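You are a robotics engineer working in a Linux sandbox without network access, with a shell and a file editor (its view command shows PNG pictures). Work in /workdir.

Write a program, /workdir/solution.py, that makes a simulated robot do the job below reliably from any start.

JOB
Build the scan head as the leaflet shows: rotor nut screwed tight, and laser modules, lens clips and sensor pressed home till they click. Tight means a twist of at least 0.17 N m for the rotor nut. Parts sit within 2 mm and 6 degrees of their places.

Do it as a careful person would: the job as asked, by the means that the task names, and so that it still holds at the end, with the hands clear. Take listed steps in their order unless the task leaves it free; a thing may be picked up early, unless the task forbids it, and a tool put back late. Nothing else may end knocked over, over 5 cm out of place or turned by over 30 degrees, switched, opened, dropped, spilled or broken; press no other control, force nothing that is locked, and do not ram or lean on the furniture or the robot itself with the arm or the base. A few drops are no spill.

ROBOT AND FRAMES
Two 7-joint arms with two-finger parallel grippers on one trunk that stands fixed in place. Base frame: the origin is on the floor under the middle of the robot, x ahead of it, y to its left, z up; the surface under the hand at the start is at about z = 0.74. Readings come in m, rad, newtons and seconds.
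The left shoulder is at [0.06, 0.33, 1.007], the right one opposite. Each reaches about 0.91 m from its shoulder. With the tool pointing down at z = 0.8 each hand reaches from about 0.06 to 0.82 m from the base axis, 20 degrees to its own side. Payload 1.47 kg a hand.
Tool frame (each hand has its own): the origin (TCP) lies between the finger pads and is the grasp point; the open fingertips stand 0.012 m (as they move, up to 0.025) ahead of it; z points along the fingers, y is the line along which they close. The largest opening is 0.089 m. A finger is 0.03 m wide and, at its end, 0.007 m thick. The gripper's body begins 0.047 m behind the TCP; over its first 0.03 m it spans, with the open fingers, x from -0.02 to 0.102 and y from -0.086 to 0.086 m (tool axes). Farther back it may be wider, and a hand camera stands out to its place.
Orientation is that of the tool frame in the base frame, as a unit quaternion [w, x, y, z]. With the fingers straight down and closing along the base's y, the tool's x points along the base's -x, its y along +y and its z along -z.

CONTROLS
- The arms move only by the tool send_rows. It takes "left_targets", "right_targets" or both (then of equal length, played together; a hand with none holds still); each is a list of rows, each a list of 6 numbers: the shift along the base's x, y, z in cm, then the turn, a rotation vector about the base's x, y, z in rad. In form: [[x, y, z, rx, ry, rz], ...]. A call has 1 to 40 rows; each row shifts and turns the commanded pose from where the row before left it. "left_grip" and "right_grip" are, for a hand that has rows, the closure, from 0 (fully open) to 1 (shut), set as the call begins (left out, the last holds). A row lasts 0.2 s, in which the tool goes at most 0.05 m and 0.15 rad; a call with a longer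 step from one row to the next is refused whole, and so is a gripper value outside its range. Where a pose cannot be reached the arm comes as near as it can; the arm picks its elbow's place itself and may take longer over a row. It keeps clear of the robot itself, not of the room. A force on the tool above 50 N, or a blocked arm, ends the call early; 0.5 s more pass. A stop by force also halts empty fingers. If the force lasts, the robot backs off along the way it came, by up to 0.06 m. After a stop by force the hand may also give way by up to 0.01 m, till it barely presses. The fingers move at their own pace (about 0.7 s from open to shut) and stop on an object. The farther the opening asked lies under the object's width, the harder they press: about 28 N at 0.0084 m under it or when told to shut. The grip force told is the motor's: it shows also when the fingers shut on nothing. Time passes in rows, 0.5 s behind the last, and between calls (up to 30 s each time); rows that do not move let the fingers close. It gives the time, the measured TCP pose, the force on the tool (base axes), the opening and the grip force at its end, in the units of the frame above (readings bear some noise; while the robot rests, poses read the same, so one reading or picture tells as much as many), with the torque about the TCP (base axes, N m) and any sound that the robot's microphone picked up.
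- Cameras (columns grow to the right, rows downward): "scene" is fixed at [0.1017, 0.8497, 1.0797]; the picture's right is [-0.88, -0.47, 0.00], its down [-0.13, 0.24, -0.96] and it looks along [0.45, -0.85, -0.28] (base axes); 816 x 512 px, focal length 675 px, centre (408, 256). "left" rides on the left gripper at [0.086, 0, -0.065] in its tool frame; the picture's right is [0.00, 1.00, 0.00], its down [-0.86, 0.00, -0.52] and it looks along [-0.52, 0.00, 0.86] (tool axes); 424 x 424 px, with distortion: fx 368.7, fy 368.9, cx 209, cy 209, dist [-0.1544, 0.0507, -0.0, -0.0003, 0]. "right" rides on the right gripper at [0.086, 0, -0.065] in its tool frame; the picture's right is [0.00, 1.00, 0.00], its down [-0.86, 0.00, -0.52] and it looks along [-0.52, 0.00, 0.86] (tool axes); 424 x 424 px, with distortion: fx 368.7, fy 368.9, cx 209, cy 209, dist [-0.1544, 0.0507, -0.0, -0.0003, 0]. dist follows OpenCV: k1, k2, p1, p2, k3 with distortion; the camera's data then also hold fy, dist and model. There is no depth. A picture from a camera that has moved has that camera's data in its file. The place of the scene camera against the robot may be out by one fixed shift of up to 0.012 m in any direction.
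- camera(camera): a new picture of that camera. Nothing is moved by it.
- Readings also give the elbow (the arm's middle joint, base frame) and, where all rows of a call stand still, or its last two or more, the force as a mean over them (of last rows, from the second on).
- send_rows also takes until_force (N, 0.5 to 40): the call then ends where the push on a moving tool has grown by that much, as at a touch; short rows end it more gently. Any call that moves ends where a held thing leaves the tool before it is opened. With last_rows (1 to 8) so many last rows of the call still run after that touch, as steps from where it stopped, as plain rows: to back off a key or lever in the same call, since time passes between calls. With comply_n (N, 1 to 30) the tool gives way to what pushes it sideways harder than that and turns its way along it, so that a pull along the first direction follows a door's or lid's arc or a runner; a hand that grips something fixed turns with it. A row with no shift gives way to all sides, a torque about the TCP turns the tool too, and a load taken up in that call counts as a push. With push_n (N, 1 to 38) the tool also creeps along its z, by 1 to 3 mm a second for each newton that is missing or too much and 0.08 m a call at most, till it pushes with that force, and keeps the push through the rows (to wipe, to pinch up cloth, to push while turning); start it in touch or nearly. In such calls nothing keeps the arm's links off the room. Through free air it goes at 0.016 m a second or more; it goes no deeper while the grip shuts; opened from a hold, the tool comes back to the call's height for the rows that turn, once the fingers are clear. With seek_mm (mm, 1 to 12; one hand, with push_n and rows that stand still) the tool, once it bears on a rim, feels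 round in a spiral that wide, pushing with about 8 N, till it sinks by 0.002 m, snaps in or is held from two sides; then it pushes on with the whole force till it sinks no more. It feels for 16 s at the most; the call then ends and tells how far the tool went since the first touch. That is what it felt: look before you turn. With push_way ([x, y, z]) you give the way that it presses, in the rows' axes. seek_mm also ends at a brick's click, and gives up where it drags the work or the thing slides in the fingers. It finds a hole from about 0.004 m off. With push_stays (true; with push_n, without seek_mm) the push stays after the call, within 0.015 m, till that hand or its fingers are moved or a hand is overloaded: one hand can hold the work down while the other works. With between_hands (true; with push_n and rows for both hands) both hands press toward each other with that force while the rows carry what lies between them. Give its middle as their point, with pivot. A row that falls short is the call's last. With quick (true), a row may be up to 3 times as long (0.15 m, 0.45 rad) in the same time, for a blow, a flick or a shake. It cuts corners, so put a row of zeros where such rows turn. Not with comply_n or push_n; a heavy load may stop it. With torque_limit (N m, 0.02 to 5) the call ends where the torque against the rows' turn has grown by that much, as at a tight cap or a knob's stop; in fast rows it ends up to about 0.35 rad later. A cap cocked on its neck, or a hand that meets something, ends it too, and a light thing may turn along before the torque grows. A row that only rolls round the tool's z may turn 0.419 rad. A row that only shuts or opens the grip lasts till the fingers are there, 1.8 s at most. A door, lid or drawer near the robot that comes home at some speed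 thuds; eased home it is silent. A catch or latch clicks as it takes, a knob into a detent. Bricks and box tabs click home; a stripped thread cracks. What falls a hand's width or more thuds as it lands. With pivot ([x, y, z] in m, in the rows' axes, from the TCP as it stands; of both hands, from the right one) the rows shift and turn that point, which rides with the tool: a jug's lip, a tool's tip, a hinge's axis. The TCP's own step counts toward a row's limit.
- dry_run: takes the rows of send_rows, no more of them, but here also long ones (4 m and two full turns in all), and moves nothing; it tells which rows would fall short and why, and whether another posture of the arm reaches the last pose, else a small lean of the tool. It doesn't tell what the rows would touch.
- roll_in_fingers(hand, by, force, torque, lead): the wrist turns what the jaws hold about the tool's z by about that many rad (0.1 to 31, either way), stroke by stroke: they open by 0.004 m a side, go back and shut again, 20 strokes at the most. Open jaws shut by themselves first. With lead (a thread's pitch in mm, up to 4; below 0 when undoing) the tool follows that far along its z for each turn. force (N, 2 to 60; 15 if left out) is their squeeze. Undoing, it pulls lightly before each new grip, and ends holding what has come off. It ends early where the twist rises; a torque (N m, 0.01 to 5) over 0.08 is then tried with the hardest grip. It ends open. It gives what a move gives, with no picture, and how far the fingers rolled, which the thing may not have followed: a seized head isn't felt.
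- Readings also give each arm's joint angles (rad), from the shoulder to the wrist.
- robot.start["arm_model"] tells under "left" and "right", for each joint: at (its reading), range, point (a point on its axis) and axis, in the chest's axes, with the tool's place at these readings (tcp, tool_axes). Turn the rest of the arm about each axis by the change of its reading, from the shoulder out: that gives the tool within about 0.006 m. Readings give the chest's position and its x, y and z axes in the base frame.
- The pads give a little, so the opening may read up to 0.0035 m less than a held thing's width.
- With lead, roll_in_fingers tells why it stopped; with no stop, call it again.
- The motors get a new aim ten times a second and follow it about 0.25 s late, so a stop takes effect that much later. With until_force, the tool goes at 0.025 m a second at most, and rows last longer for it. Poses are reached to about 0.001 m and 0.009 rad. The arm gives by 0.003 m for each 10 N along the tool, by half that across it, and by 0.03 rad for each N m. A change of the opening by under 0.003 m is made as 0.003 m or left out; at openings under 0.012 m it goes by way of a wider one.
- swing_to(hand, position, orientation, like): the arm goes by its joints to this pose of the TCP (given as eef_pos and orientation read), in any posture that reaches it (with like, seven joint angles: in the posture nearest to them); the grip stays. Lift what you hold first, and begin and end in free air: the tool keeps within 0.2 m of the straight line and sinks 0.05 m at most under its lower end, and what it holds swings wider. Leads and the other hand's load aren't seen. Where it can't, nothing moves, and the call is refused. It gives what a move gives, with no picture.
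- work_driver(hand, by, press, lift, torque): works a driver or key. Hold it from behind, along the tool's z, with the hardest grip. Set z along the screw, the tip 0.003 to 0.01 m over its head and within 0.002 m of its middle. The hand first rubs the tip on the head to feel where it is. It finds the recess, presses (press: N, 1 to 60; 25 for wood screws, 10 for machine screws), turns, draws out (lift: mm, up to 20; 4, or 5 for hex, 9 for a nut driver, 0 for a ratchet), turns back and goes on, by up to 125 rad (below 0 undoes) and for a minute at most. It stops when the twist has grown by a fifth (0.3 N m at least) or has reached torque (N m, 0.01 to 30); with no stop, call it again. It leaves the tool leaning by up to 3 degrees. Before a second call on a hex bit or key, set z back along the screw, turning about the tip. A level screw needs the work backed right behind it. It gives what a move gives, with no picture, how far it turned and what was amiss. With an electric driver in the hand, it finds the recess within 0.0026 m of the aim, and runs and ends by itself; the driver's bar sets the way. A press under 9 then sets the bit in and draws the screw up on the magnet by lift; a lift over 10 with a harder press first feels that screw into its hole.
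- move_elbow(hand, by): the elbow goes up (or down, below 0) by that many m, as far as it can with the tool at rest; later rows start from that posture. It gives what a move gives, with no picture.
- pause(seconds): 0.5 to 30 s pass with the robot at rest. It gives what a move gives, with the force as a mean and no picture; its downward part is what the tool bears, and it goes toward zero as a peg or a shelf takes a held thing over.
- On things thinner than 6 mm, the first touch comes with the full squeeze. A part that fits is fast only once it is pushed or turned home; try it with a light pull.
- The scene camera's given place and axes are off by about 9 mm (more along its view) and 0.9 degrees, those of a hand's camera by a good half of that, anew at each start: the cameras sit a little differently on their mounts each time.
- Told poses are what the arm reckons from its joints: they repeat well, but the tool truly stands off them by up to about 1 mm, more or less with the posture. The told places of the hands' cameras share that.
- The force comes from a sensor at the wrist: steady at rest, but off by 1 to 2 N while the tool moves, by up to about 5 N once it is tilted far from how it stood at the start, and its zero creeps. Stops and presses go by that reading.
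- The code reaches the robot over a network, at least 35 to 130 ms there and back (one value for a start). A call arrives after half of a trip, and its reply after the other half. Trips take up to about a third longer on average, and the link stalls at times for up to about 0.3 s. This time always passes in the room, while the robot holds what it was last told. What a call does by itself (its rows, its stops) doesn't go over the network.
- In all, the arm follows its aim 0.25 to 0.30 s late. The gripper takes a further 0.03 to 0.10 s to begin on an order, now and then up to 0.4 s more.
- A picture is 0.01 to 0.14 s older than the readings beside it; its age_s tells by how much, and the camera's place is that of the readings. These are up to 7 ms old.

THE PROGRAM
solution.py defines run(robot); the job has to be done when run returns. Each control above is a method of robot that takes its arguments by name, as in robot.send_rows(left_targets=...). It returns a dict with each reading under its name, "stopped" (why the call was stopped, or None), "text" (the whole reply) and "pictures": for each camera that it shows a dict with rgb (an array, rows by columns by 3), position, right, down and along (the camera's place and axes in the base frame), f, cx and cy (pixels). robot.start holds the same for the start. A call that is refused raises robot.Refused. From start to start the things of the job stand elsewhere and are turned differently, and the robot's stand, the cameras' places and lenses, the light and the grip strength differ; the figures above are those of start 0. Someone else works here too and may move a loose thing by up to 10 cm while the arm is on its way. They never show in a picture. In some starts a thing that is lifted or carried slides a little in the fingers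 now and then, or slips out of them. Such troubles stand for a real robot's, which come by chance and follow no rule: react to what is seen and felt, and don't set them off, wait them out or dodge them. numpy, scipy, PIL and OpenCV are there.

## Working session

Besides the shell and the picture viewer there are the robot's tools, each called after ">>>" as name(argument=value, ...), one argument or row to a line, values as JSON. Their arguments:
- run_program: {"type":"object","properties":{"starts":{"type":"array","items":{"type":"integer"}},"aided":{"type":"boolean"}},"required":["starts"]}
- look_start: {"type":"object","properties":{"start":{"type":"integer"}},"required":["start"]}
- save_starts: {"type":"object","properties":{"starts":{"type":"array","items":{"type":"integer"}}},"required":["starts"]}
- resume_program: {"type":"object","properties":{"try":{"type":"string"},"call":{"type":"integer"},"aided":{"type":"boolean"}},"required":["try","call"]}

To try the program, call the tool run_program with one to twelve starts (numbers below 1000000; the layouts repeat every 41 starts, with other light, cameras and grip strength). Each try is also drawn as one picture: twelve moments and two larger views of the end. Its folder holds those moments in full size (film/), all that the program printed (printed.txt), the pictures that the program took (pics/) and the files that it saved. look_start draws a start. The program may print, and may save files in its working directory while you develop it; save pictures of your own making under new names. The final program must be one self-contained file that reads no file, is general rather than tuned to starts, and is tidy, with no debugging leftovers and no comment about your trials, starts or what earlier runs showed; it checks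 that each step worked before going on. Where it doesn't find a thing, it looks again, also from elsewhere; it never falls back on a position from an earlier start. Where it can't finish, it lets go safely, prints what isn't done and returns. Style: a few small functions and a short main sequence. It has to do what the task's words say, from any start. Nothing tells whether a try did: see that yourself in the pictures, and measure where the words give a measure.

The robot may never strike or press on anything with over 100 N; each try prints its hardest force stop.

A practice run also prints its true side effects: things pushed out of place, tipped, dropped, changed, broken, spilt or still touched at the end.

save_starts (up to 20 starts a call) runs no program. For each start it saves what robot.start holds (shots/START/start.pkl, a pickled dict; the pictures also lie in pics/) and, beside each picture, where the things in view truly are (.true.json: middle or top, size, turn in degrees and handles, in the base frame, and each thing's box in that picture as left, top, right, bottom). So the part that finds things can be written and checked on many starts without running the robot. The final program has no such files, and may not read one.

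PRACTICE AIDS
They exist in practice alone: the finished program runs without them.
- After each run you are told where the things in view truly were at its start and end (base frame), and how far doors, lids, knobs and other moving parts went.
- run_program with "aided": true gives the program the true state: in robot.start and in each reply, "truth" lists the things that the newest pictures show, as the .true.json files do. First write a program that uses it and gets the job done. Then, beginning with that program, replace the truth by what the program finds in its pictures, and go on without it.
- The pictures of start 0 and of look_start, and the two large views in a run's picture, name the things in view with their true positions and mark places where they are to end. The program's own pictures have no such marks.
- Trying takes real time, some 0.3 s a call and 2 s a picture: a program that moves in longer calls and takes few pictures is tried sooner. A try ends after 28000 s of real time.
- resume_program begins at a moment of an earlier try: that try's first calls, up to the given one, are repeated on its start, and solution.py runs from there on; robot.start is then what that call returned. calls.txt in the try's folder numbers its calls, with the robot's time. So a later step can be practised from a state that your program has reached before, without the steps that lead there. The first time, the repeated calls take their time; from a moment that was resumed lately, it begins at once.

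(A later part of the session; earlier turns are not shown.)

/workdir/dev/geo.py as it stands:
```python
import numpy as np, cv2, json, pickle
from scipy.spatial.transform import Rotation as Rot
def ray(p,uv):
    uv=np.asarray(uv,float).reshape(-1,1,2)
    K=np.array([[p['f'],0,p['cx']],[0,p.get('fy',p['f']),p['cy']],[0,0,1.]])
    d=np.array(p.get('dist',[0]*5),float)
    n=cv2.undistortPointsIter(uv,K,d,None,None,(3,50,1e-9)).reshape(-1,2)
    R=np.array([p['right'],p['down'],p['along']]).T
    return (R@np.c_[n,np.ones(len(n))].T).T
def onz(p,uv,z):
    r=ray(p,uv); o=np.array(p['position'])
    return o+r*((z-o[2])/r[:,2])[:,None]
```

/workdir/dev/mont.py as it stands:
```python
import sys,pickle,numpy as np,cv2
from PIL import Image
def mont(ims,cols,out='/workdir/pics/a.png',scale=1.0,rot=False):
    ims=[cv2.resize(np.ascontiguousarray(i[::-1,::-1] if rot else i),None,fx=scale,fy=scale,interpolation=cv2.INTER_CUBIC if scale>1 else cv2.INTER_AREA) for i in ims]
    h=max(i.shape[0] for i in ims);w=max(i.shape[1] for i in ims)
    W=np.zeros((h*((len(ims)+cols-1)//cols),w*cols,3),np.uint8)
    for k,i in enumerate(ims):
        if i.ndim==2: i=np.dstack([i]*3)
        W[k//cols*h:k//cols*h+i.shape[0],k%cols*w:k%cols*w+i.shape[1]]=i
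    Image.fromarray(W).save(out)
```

```bash
cd /workdir
cat > dev/explib.py <<'E'
import numpy as np, pickle, time
from scipy.spatial.transform import Rotation as Rot
CAM_T=np.array([0.086,0,-0.065])
CAM_R=np.array([[0,1,0],[-0.8553,0,-0.5181],[-0.5181,0,0.8553]]).T
DOWN=np.diag([-1.,1,-1])
def rot(v): return Rot.from_rotvec(v).as_matrix()
def rv(R): return Rot.from_matrix(R).as_rotvec()
def Rz(a): return rot([0,0,a])
def Ry(a): return rot([0,a,0])
def Rx(a): return rot([a,0,0])
def lean_yaw(R):
    z=R[:,2]; ax=np.cross([0,0,-1.],z); n=np.linalg.norm(ax)
    lean=ax/max(n,1e-9)*np.arctan2(n,-z[2]); F=rot(-lean)@R@DOWN
    return lean,np.arctan2(F[1,0],F[0,0])
class Kin:
    def __init__(s,m):
        s.at=np.array(m['at']); s.lim=np.array(m['range']); s.pt=np.array(m['point'])+[0,0,1.007]; s.ax=np.array(m['axis']); s.tcp=np.array(m['tcp'])+[0,0,1.007]; s.R=np.array(m['tool_axes']).T
    def fk(s,q):
        Rs=rot(s.ax*(q-s.at)[:,None]); R=np.eye(3); t=np.zeros(3); P=[];A=[]
        for Ri,p,a in zip(Rs,s.pt,s.ax):
            P.append(R@p+t); A.append(R@a); t=t+R@(p-Ri@p); R=R@Ri
        p=R@s.tcp+t; A=np.array(A)
        return p,R@s.R,np.vstack([np.cross(A,p-np.array(P)).T,A.T*0.2])
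    def step(s,q,p,R,it=6):
        for _ in range(it):
            a,B,J=s.fk(q); e=np.r_[p-a,0.2*rv(R@B.T)]
            if e@e<1e-8: break
            q=q+J.T@np.linalg.solve(J@J.T+1e-4*np.eye(6),e)
        return q,np.linalg.norm(e)
def path(p0,R0,p1,R1,turn=0,step=0.045):
    l0,y0=lean_yaw(R0); l1,y1=lean_yaw(R1); dy=(y1-y0+np.pi)%(2*np.pi)-np.pi
    if turn: dy-=np.sign(dy)*2*np.pi
    n=int(max(1,np.ceil(np.linalg.norm(p1-p0)/step),np.ceil(np.hypot(np.linalg.norm(l1-l0),dy)/0.135)))
    return [(p0+(p1-p0)*t,rot(l0+(l1-l0)*t)@Rz(y0+dy*t)@DOWN) for t in np.arange(1,n+1)/n]
class X:
    def __init__(s,robot):
        s.r=robot; s.last=robot.start; s.shots=[]; s.kin={h:Kin(m) for h,m in KINM(robot).items()}
        s.cmd={h:s.pose(h) for h in ('left','right')}; s.f=open('log.txt','w')
    def log(s,*a): print(*a,file=s.f,flush=True)
    def pose(s,h):
        q=s.last[h+'_orientation']; return np.array(s.last[h+'_eef_pos']),Rot.from_quat([*q[1:],q[0]]).as_matrix()
    def go(s,h,p,R=None,grip=None,step=0.045,**kw):
        p0,R0=s.cmd[h]; R=R0 if R is None else R; p=np.array(p,float); k=s.kin[h]; best=None
        for turn in (0,1):
            P=path(p0,R0,p,R,turn,step); q=np.array(s.last[h+'_joint angles']); bad=0
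            for a,B in P:
                q,e=k.step(q,a,B); bad=max(bad,e*10,(q-k.lim[:,1]).max()+0.03,(k.lim[:,0]-q).max()+0.03)
            if best is None or bad<best[0]: best=(bad,P,q)
            if bad<0.01: break
        bad,P,q=best; rows=[]; a0,B0=p0,R0
        for a,B in P: rows.append([*((a-a0)*100),*rv(B@B0.T)]); a0,B0=a,B
        for i in range(0,len(rows),40):
            a={h+'_targets':rows[i:i+40]}
            if grip is not None: a[h+'_grip']=grip
            s.last=s.r.send_rows(**a,**kw)
        p1,R1=s.pose(h); e=p1-p; er=rv(R1@R.T)
        s.cmd[h]=(p1,R1) if s.last['stopped'] or np.linalg.norm(e)>0.004 or np.linalg.norm(er)>0.03 else (p,R)
        s.log('go',h,np.round(p,4),'err',np.round(e*1e3,1),np.round(er,3),s.last['stopped'],'F',s.last[h+'_contact_force'],'w',s.last[h+'_width'],'t',s.last['clock'],'bad %.2f'%bad,'q',s.last[h+'_joint angles'],'dq',np.round(q-s.last[h+'_joint angles'],2))
        return s.last
    def shot(s,h,tag=''):
        r=s.r.camera(camera=h); p=dict(r['pictures'][h]); p['tag']=tag; p['hand']=h
        if h!='scene': p['tcp'],p['R']=s.pose(h); p['width']=s.last[h+'_width']; p['q']=s.last[h+'_joint angles']
        p['truth']=r.get('truth'); s.shots.append(p); return p
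    def save(s): pickle.dump(s.shots,open('shots.pkl','wb'))
    def view(s,h,target,dist,R,tag=''):
        along=R@CAM_R[:,2]
        s.go(h,np.array(target)-dist*along-R@CAM_T,R); return s.shot(h,tag)
def KINM(robot): return robot.start['arm_model']
E
cat dev/explib.py > solution.py; cat >> solution.py <<'E'
def run(robot):
    x=X(robot)
    x.go('left',[0.3,0.5,1.05])
    for tag,t,d in (('plate',[0.45,-0.06,0.76],0.18),('plate',[0.38,-0.08,0.76],0.18),('plate',[0.41,0.08,0.755],0.2)):
        for a,pitch in zip(np.radians([0,60,120,180,240,300]),(0.5,0,0.25,-0.25,0.4,-0.1)):
            x.view('right',t,d+0.03*(pitch>0.3),Rz(-a)@Ry(pitch)@DOWN,tag)
    for tag,t in (('lens',[0.394,-0.151,0.753]),('poly',[0.289,-0.193,0.746]),('nut',[0.493,-0.135,0.748]),('ring',[0.25,-0.026,0.744]),('clip',[0.245,0.048,0.748]),('sensor',[0.63,-0.24,0.748])):
        x.go('right',x.cmd['right'][0]+[0,0,0.05])
        for a,pitch in zip(np.radians([0,70,140,220,290] if tag!='sensor' else [0,35,-60,-30]),(0.45,-0.25,-0.1,-0.3,0)):
            x.view('right',t,0.165+0.02*(pitch>0.3),Rz(-a)@Ry(pitch)@DOWN,tag)
    x.go('right',[0.3,-0.2,1.0],DOWN);x.go('right',[0.3,-0.5,1.05])
    for tag,t,d in (('plate',[0.41,0.14,0.755],0.19),('plate',[0.41,0.0,0.755],0.2),('mirror',[0.499,0.381,0.757],0.17),('coll',[0.405,0.356,0.756],0.17),('laser',[0.344,0.348,0.75],0.175)):
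        for a,pitch in zip(np.radians([0,60,120,180,240,300]),(0.5,-0.3,0.1,-0.25,0.2,-0.1)):
            x.view('left',t,d+0.03*(pitch>0.3),Rz(a)@Ry(pitch)@DOWN,tag)
    x.go('left',[0.4,0.3,1.0],DOWN)
    for g in (0,0.2,0.4,0.6,0.8,1):
        x.go('left',[0.4,0.3,1.0],DOWN,grip=g); x.go('left',[0.4,0.3,1.0],DOWN);x.shot('left','grip'); x.shot('scene','grip')
    x.save()
E
```

```text
(no output)
```

>>> run_program(
  starts=[0],
  aided=true,
)

```text
start 0: the program ran to its end; ended at 319 s after 188 calls; force stops 0; side effects: none; picture: runs/006_start0/film.png
truly, at the start (base frame, m): collimator lens middle [0.319, 0.276, 0.756], turned -169.0 degrees; beam mirror middle [0.499, 0.381, 0.757], turned 56.0 degrees; collimator lens middle [0.24, 0.176, 0.756], turned 94.0 degrees; beam mirror middle [0.588, 0.023, 0.757], turned -124.0 degrees; collimator lens middle [0.557, 0.19, 0.756], turned -3.0 degrees; beam mirror middle [0.578, 0.065, 0.757], turned 0.0 degrees; collimator lens middle [0.405, 0.356, 0.756], turned 149.0 degrees; beam mirror middle [0.605, 0.156, 0.757], turned 11.0 degrees; polygon mirror middle [0.289, -0.193, 0.746], turned -94.0 degrees; clamp ring middle [0.25, -0.026, 0.744], turned -175.0 degrees; long scan lens middle [0.394, -0.151, 0.753], turned -62.0 degrees; laser module middle [0.344, 0.348, 0.75], turned 34.0 degrees; laser module middle [0.702, 0.305, 0.75], turned -136.0 degrees; laser module middle [0.581, 0.262, 0.75], turned -44.0 degrees; laser module middle [0.258, 0.355, 0.75], turned -103.0 degrees; rotor nut middle [0.493, -0.135, 0.748], turned 56.0 degrees
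truly, at the end (base frame, m): collimator lens middle [0.319, 0.276, 0.756], turned -169.0 degrees; beam mirror middle [0.499, 0.381, 0.757], turned 56.0 degrees; collimator lens middle [0.24, 0.176, 0.756], turned 94.0 degrees; beam mirror middle [0.588, 0.023, 0.757], turned -124.0 degrees; collimator lens middle [0.557, 0.19, 0.756], turned -3.0 degrees; beam mirror middle [0.578, 0.065, 0.757], turned 0.0 degrees; collimator lens middle [0.405, 0.356, 0.756], turned 149.0 degrees; beam mirror middle [0.605, 0.156, 0.757], turned 11.0 degrees; polygon mirror middle [0.289, -0.193, 0.746], turned -94.0 degrees; clamp ring middle [0.25, -0.026, 0.744], turned -175.0 degrees; long scan lens middle [0.394, -0.151, 0.753], turned -62.0 degrees; laser module middle [0.344, 0.348, 0.75], turned 34.0 degrees; laser module middle [0.702, 0.305, 0.75], turned -136.0 degrees; laser module middle [0.581, 0.262, 0.75], turned -44.0 degrees; laser module middle [0.258, 0.355, 0.75], turned -103.0 degrees; rotor nut middle [0.493, -0.135, 0.748], turned 56.0 degrees
```

```bash
cd /workdir; sed -e 's/F \[.*bad/bad/' runs/006_start0/log.txt | awk 'NR%4==0' | cut -c1-230; cd dev; python3 -c "
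from mont import *
S=pickle.load(open('../runs/006_start0/shots.pkl','rb'))
L=[s for s in S if s['tag'] in ('clip','sensor','lens','nut','ring')]
def crop(s):
    i=s['rgb']; return i[120:300,120:300]
L=[s for s in S if s['tag'] in ('mirror','coll','laser')]
mont([s['rgb'][140:280,140:280] for s in L],6,scale=2)
mont([s['rgb'] for s in S[:12] if s['tag']=='plate'][:8],4,out='/workdir/pics/b.png')
"
```

```text
go right [ 0.4425 -0.073   0.848 ] err [-0.3 -0.   0.4] [-0.001 -0.003 -0.003] None bad 0.00 q [0.775, 0.038, -0.204, 2.45, 0.281, 0.442, -0.714] dq [ 0.03  0.   -0.03 -0.    0.01  0.   -0.01]
go right [ 0.4149 -0.08    0.8715] err [-0.5 -1.6 -0.6] [ 0.    -0.005  0.002] None bad 0.00 q [0.634, 0.337, -0.159, 1.887, 0.276, 1.382, -2.787] dq [ 0.02  0.01 -0.02 -0.01  0.01  0.01 -0.  ]
go right [ 0.3682 -0.0595  0.8744] err [-1.2 -1.5 -0.7] [ 0.002  0.001 -0.004] None bad 0.00 q [1.016, 0.037, -0.12, 2.293, -0.436, 1.011, 2.217] dq [ 0.03  0.   -0.03 -0.01  0.    0.   -0.  ]
go right [0.4054 0.0721 0.8621] err [-0.6  0.7 -0.5] [-0.003  0.005 -0.002] None bad 0.00 q [0.96, 0.201, -0.106, 2.201, 0.143, 0.504, -0.304] dq [ 0.02 -0.   -0.03  0.    0.01 -0.01 -0.01]
go right [0.3959 0.0556 0.9088] err [-0.9  0.4 -0.4] [ 0.003 -0.002 -0.001] None bad 0.00 q [1.592, 0.18, -0.771, 2.084, 0.199, 0.836, 2.803] dq [ 0.01  0.01 -0.01 -0.01  0.01  0.01 -0.01]
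go right [ 0.4109 -0.1651  0.8259] err [-0.7  0.8  0. ] [0.003 0.007 0.002] None bad 0.00 q [0.944, 0.099, -0.628, 2.377, 0.408, 0.895, 0.719] dq [-0.11 -0.01  0.11  0.   -0.02 -0.01  0.02]
go right [ 0.2827 -0.1758  0.8199] err [-0.1  1.8 -0.7] [-0.004  0.003 -0.001] None bad 0.00 q [1.223, -0.354, -0.499, 2.817, -0.552, 0.829, -0.744] dq [-0.   -0.01 -0.01  0.01 -0.01  0.    0.  ]
go right [ 0.2892 -0.1925  0.8721] err [-0.7  2.1 -1.1] [ 0.005 -0.004  0.001] None bad 0.00 q [0.572, -0.599, -0.028, 2.869, -0.017, 0.864, 2.48] dq [-0.02  0.    0.02 -0.01  0.01  0.01 -0.01]
go right [ 0.5099 -0.1491  0.8209] err [-0.6  1.5  0.5] [0.003 0.004 0.   ] None bad 0.00 q [0.923, 0.473, -0.709, 1.967, 0.625, 1.094, 0.567] dq [ 0.01  0.   -0.01  0.    0.   -0.   -0.  ]
go right [ 0.2437 -0.0088  0.8179] err [-0.4 -0.4  0.1] [-0.    -0.002 -0.002] None bad 0.00 q [1.456, 0.054, -0.318, 2.436, -0.218, 0.843, -0.62] dq [ 0.05  0.   -0.05 -0.    0.01  0.   -0.01]
go right [ 0.2502 -0.0255  0.8701] err [-0.5 -0.6  0.2] [ 0.004 -0.002  0.001] None bad 0.00 q [1.072, -0.232, -0.059, 2.588, -0.019, 0.78, 2.946] dq [ 0.01  0.01 -0.01 -0.01 -0.    0.01  0.  ]
go right [0.2619 0.0339 0.8209] err [-0.8 -1.9 -0.2] [0.002 0.    0.002] None bad 0.00 q [1.314, 0.075, -0.356, 2.445, 0.539, 0.672, 1.22] dq [ 0.05  0.01 -0.05 -0.01  0.01  0.01  0.  ]
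go right [ 0.615  -0.2295  0.8219] err [ 0.8 -1.4 -1.1] [-0.    -0.004 -0.001] None bad 0.00 q [0.438, 0.414, -0.229, 2.016, -0.182, 0.559, -2.147] dq [ 0.12  0.01 -0.13  0.    0.1   0.   -0.07]
go right [ 0.3  -0.5   1.05] err [ 0.  -2.3  0.3] [ 0.002 -0.006  0.006] None bad 0.00 q [1.95, 0.707, -2.74, 2.353, 0.264, 1.457, 2.227] dq [ 0.07 -0.01 -0.04  0.   -0.04 -0.01  0.05]
go left [0.4462 0.14   0.8464] err [-1.7  0.3  0.7] [0.    0.001 0.004] None bad 0.00 q [-1.667, -0.449, 1.991, 2.107, 0.534, 1.164, 0.024] dq [ 0.01 -0.02 -0.02 -0.01  0.02  0.01 -0.02]
go left [ 0.3859 -0.0417  0.8511] err [-0.3 -0.2  1.1] [-0.003  0.002  0.001] None bad 0.00 q [-1.419, -0.443, 2.306, 1.99, 0.061, 0.963, -1.213] dq [ 0.02 -0.02 -0.03 -0.    0.02 -0.   -0.02]
go left [0.3959 0.0244 0.8588] err [-1.6  0.1  0.2] [-0.002 -0.003 -0.001] None bad 0.00 q [-0.958, -0.824, 1.553, 2.274, 1.047, 1.072, 2.093] dq [-0.01 -0.    0.   -0.01 -0.    0.01  0.  ]
go left [0.5209 0.381  0.8344] err [-1.3 -2.2  2. ] [ 0.004 -0.001 -0.   ] None bad 0.00 q [-2.325, -0.571, 2.115, 1.962, 0.469, 1.173, -0.447] dq [ 0.01 -0.03 -0.02 -0.01  0.03  0.01 -0.02]
go left [0.3921 0.3337 0.8322] err [-2.  -3.4  3.2] [ 0.001  0.002 -0.005] None bad 0.00 q [-0.545, -0.387, 0.726, 2.829, -0.054, 0.499, -1.897] dq [-0.04  0.01  0.03 -0.   -0.   -0.02 -0.  ]
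go left [0.4    0.3647 0.8358] err [0.9 0.4 0.3] [-0.003  0.     0.01 ] None bad 0.00 q [-0.92, -0.3, 0.808, 2.684, 0.501, 0.691, 1.578] dq [ 0.02  0.   -0.02  0.01 -0.01 -0.    0.  ]
go left [0.3695 0.348  0.8309] err [ 1.4 -0.5  0.8] [ 0.005 -0.001  0.005] None bad 0.00 q [-2.032, 0.265, 1.981, 2.55, -0.3, 0.977, 0.204] dq [-0.    0.   -0.    0.   -0.   -0.   -0.01]
go left [0.4 0.3 1. ] err [1.6 0.3 1.2] [-0.002  0.006  0.008] None bad 0.00 q [-1.47, 1.279, 2.194, 2.274, -0.923, 1.815, -2.154] dq [-0.    0.    0.    0.01 -0.   -0.   -0.  ]
go left [0.4 0.3 1. ] err [1.6 0.3 1.2] [-0.002  0.006  0.008] None bad 0.00 q [-1.47, 1.279, 2.194, 2.274, -0.923, 1.815, -2.154] dq [-0.    0.    0.    0.01 -0.   -0.   -0.  ]
go left [0.4 0.3 1. ] err [1.6 0.3 1.2] [-0.002  0.006  0.008] None bad 0.00 q [-1.47, 1.279, 2.194, 2.274, -0.923, 1.815, -2.154] dq [-0.    0.    0.    0.01 -0.   -0.   -0.  ]
```

View /workdir/pics/a.png

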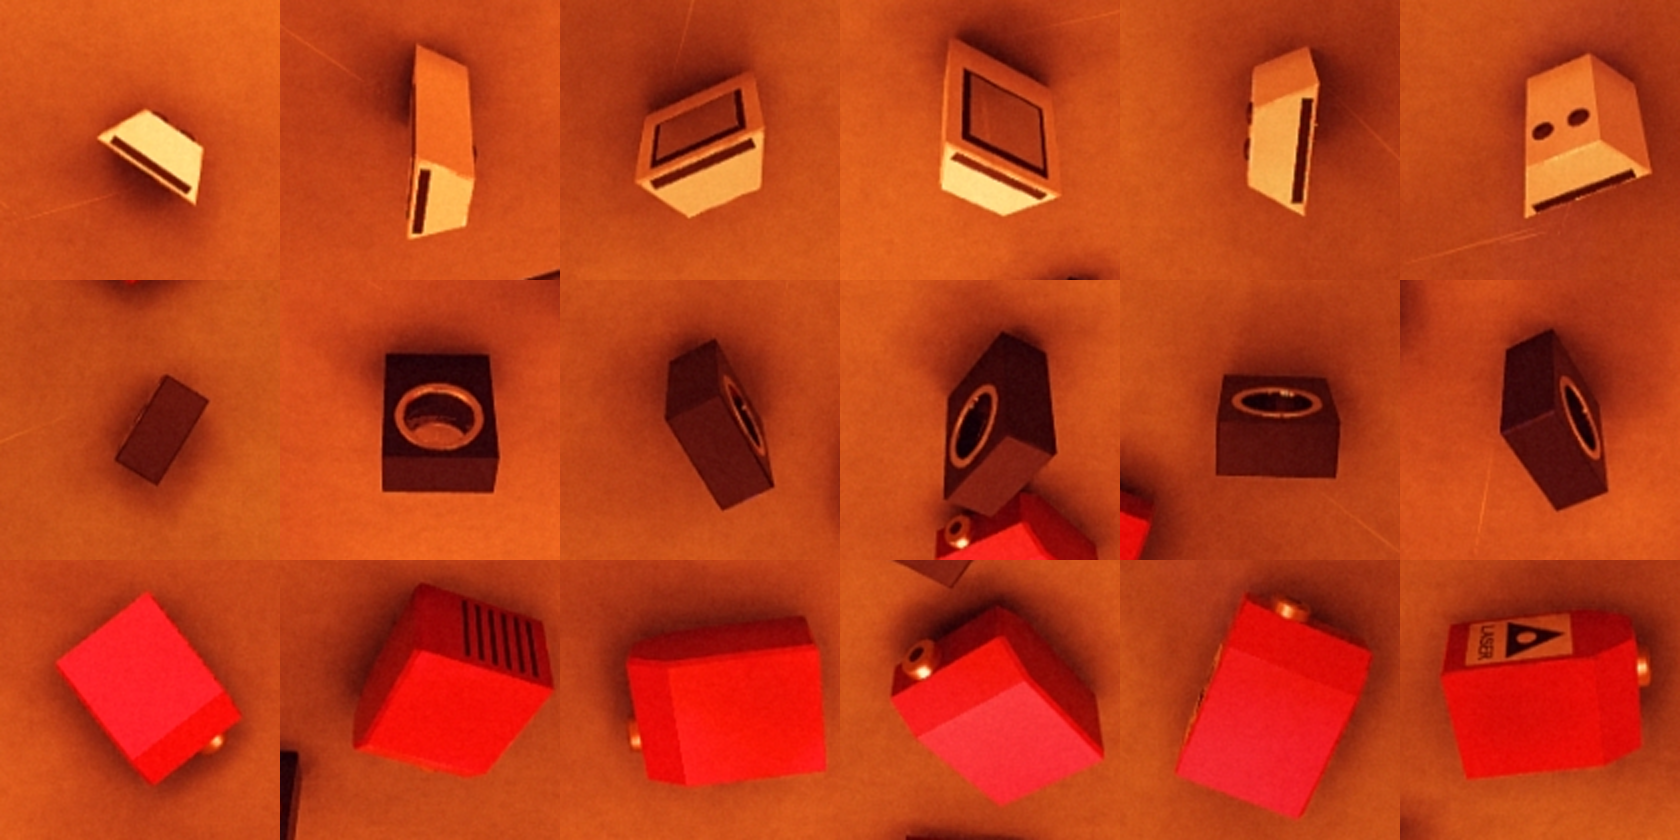

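View /workdir/pics/b.png

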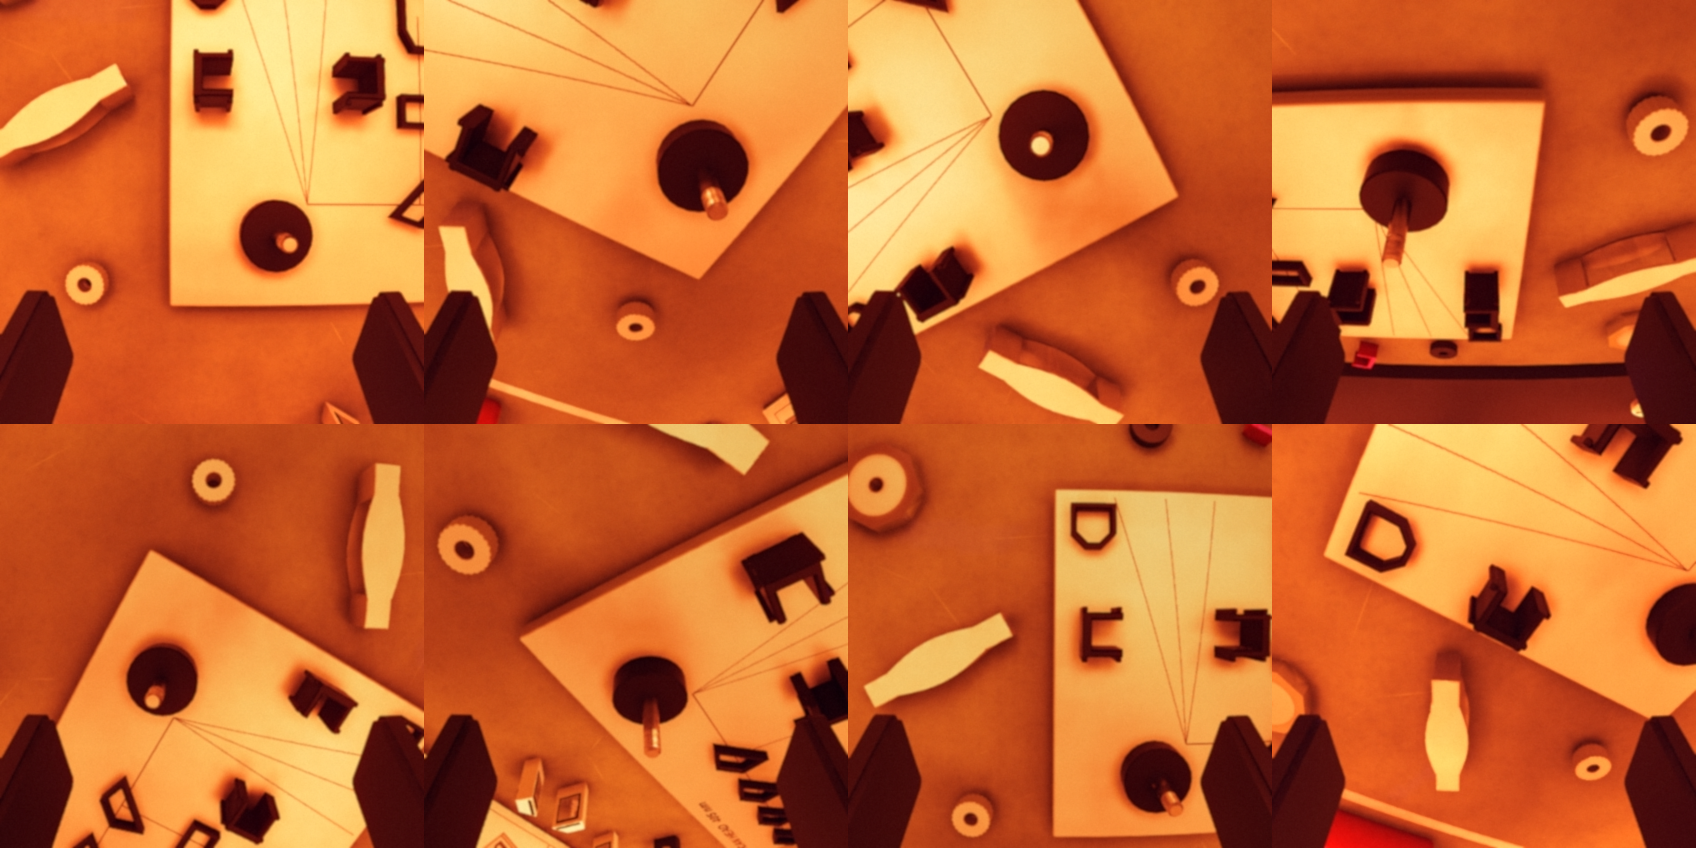

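```bash
cd /workdir/dev; python3 -c "
from mont import *
S=pickle.load(open('../runs/006_start0/shots.pkl','rb'))
L=[s['rgb'][150:270,150:270] for s in S if s['tag'] in ('clip','nut','ring','sensor')]
mont(L,5,scale=2.6)
L=[s['rgb'][::1,::1] for s in S if s['tag'] in ('grip',) and s['hand']=='left']
G=[s['rgb'][0:130,130:330] for s in S if s['tag'] in ('grip',) and s['hand']=='scene']
mont([l[212:] for l in L],3,out='/workdir/pics/b.png')
mont([s['rgb'] for s in S if s['tag'] in ('grip',) and s['hand']=='scene'][::5],2,out='/workdir/pics/c.png')
"
```

```text
(no output)
```

View /workdir/pics/a.png

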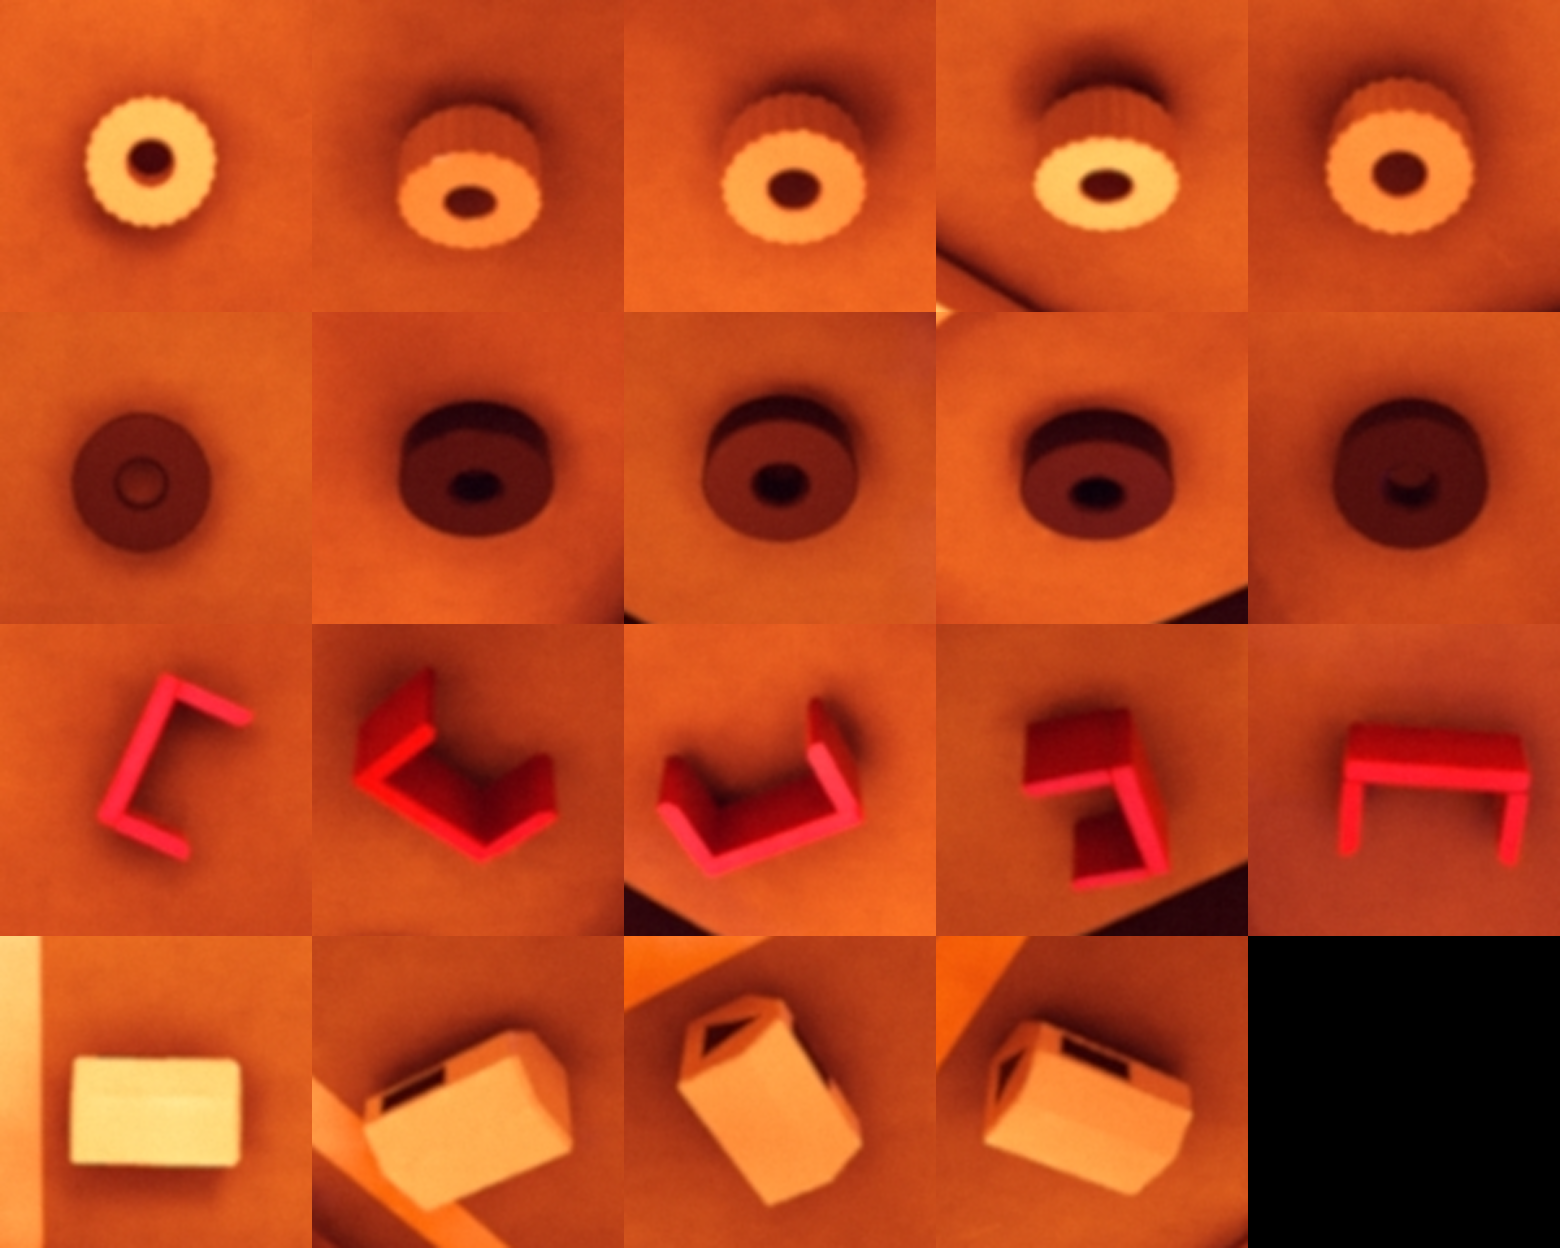

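View /workdir/pics/b.png

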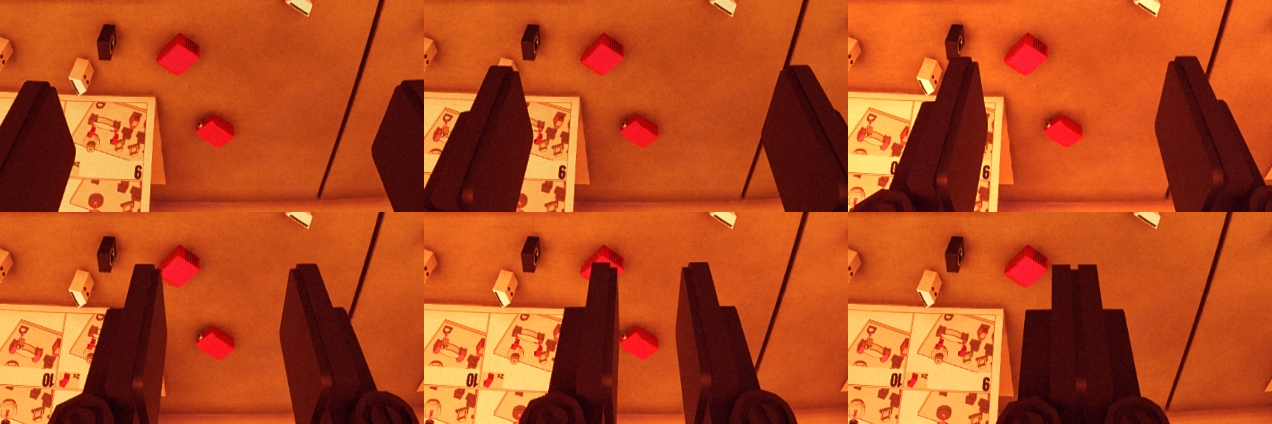

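View /workdir/pics/c.png

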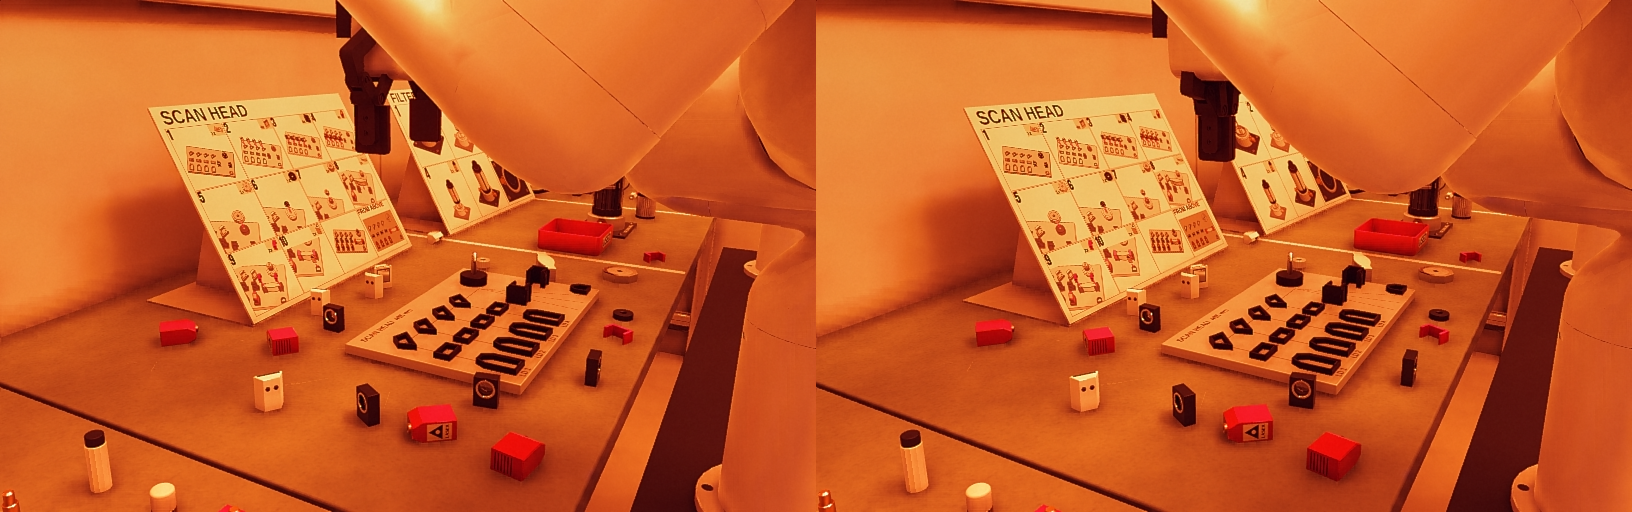

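```bash
cd /workdir
cd dev; python3 - <<'E'
from geo import *
from mont import *
S=pickle.load(open('../runs/004_start0/shots.pkl','rb'))
def proj(p,P):
    R=np.array([p['right'],p['down'],p['along']]); c=(P-p['position'])@R.T; n=c[...,:2]/c[...,2:]
    r=(n**2).sum(-1,keepdims=True); k=p['dist']; return n*(1+k[0]*r+k[1]*r*r)*[p['f'],p['fy']]+[p['cx'],p['cy']]
# 4px/mm; up = +x, right=-y
xs=np.arange(0.53,0.29,-0.00025); ys=np.arange(0.225,-0.135,-0.00025)
P=np.stack(list(np.meshgrid(xs,ys,indexing='ij'))+[np.full((len(xs),len(ys)),0.754)],-1)
out=np.zeros(P.shape,np.uint8)
for s,(a,b) in zip(S[12:16],((-1,-0.035),(-0.035,0.035),(0.035,0.13),(0.13,1))):
    uv=proj(s,P).astype('f4'); im=cv2.remap(s['rgb'],uv[...,0],uv[...,1],cv2.INTER_CUBIC); m=(ys>=a)&(ys<b); out[:,m]=im[:,m]
Image.fromarray(out).save('../pics/a.png'); print(out.shape)
E
```

```text
(961, 1440, 3)
```

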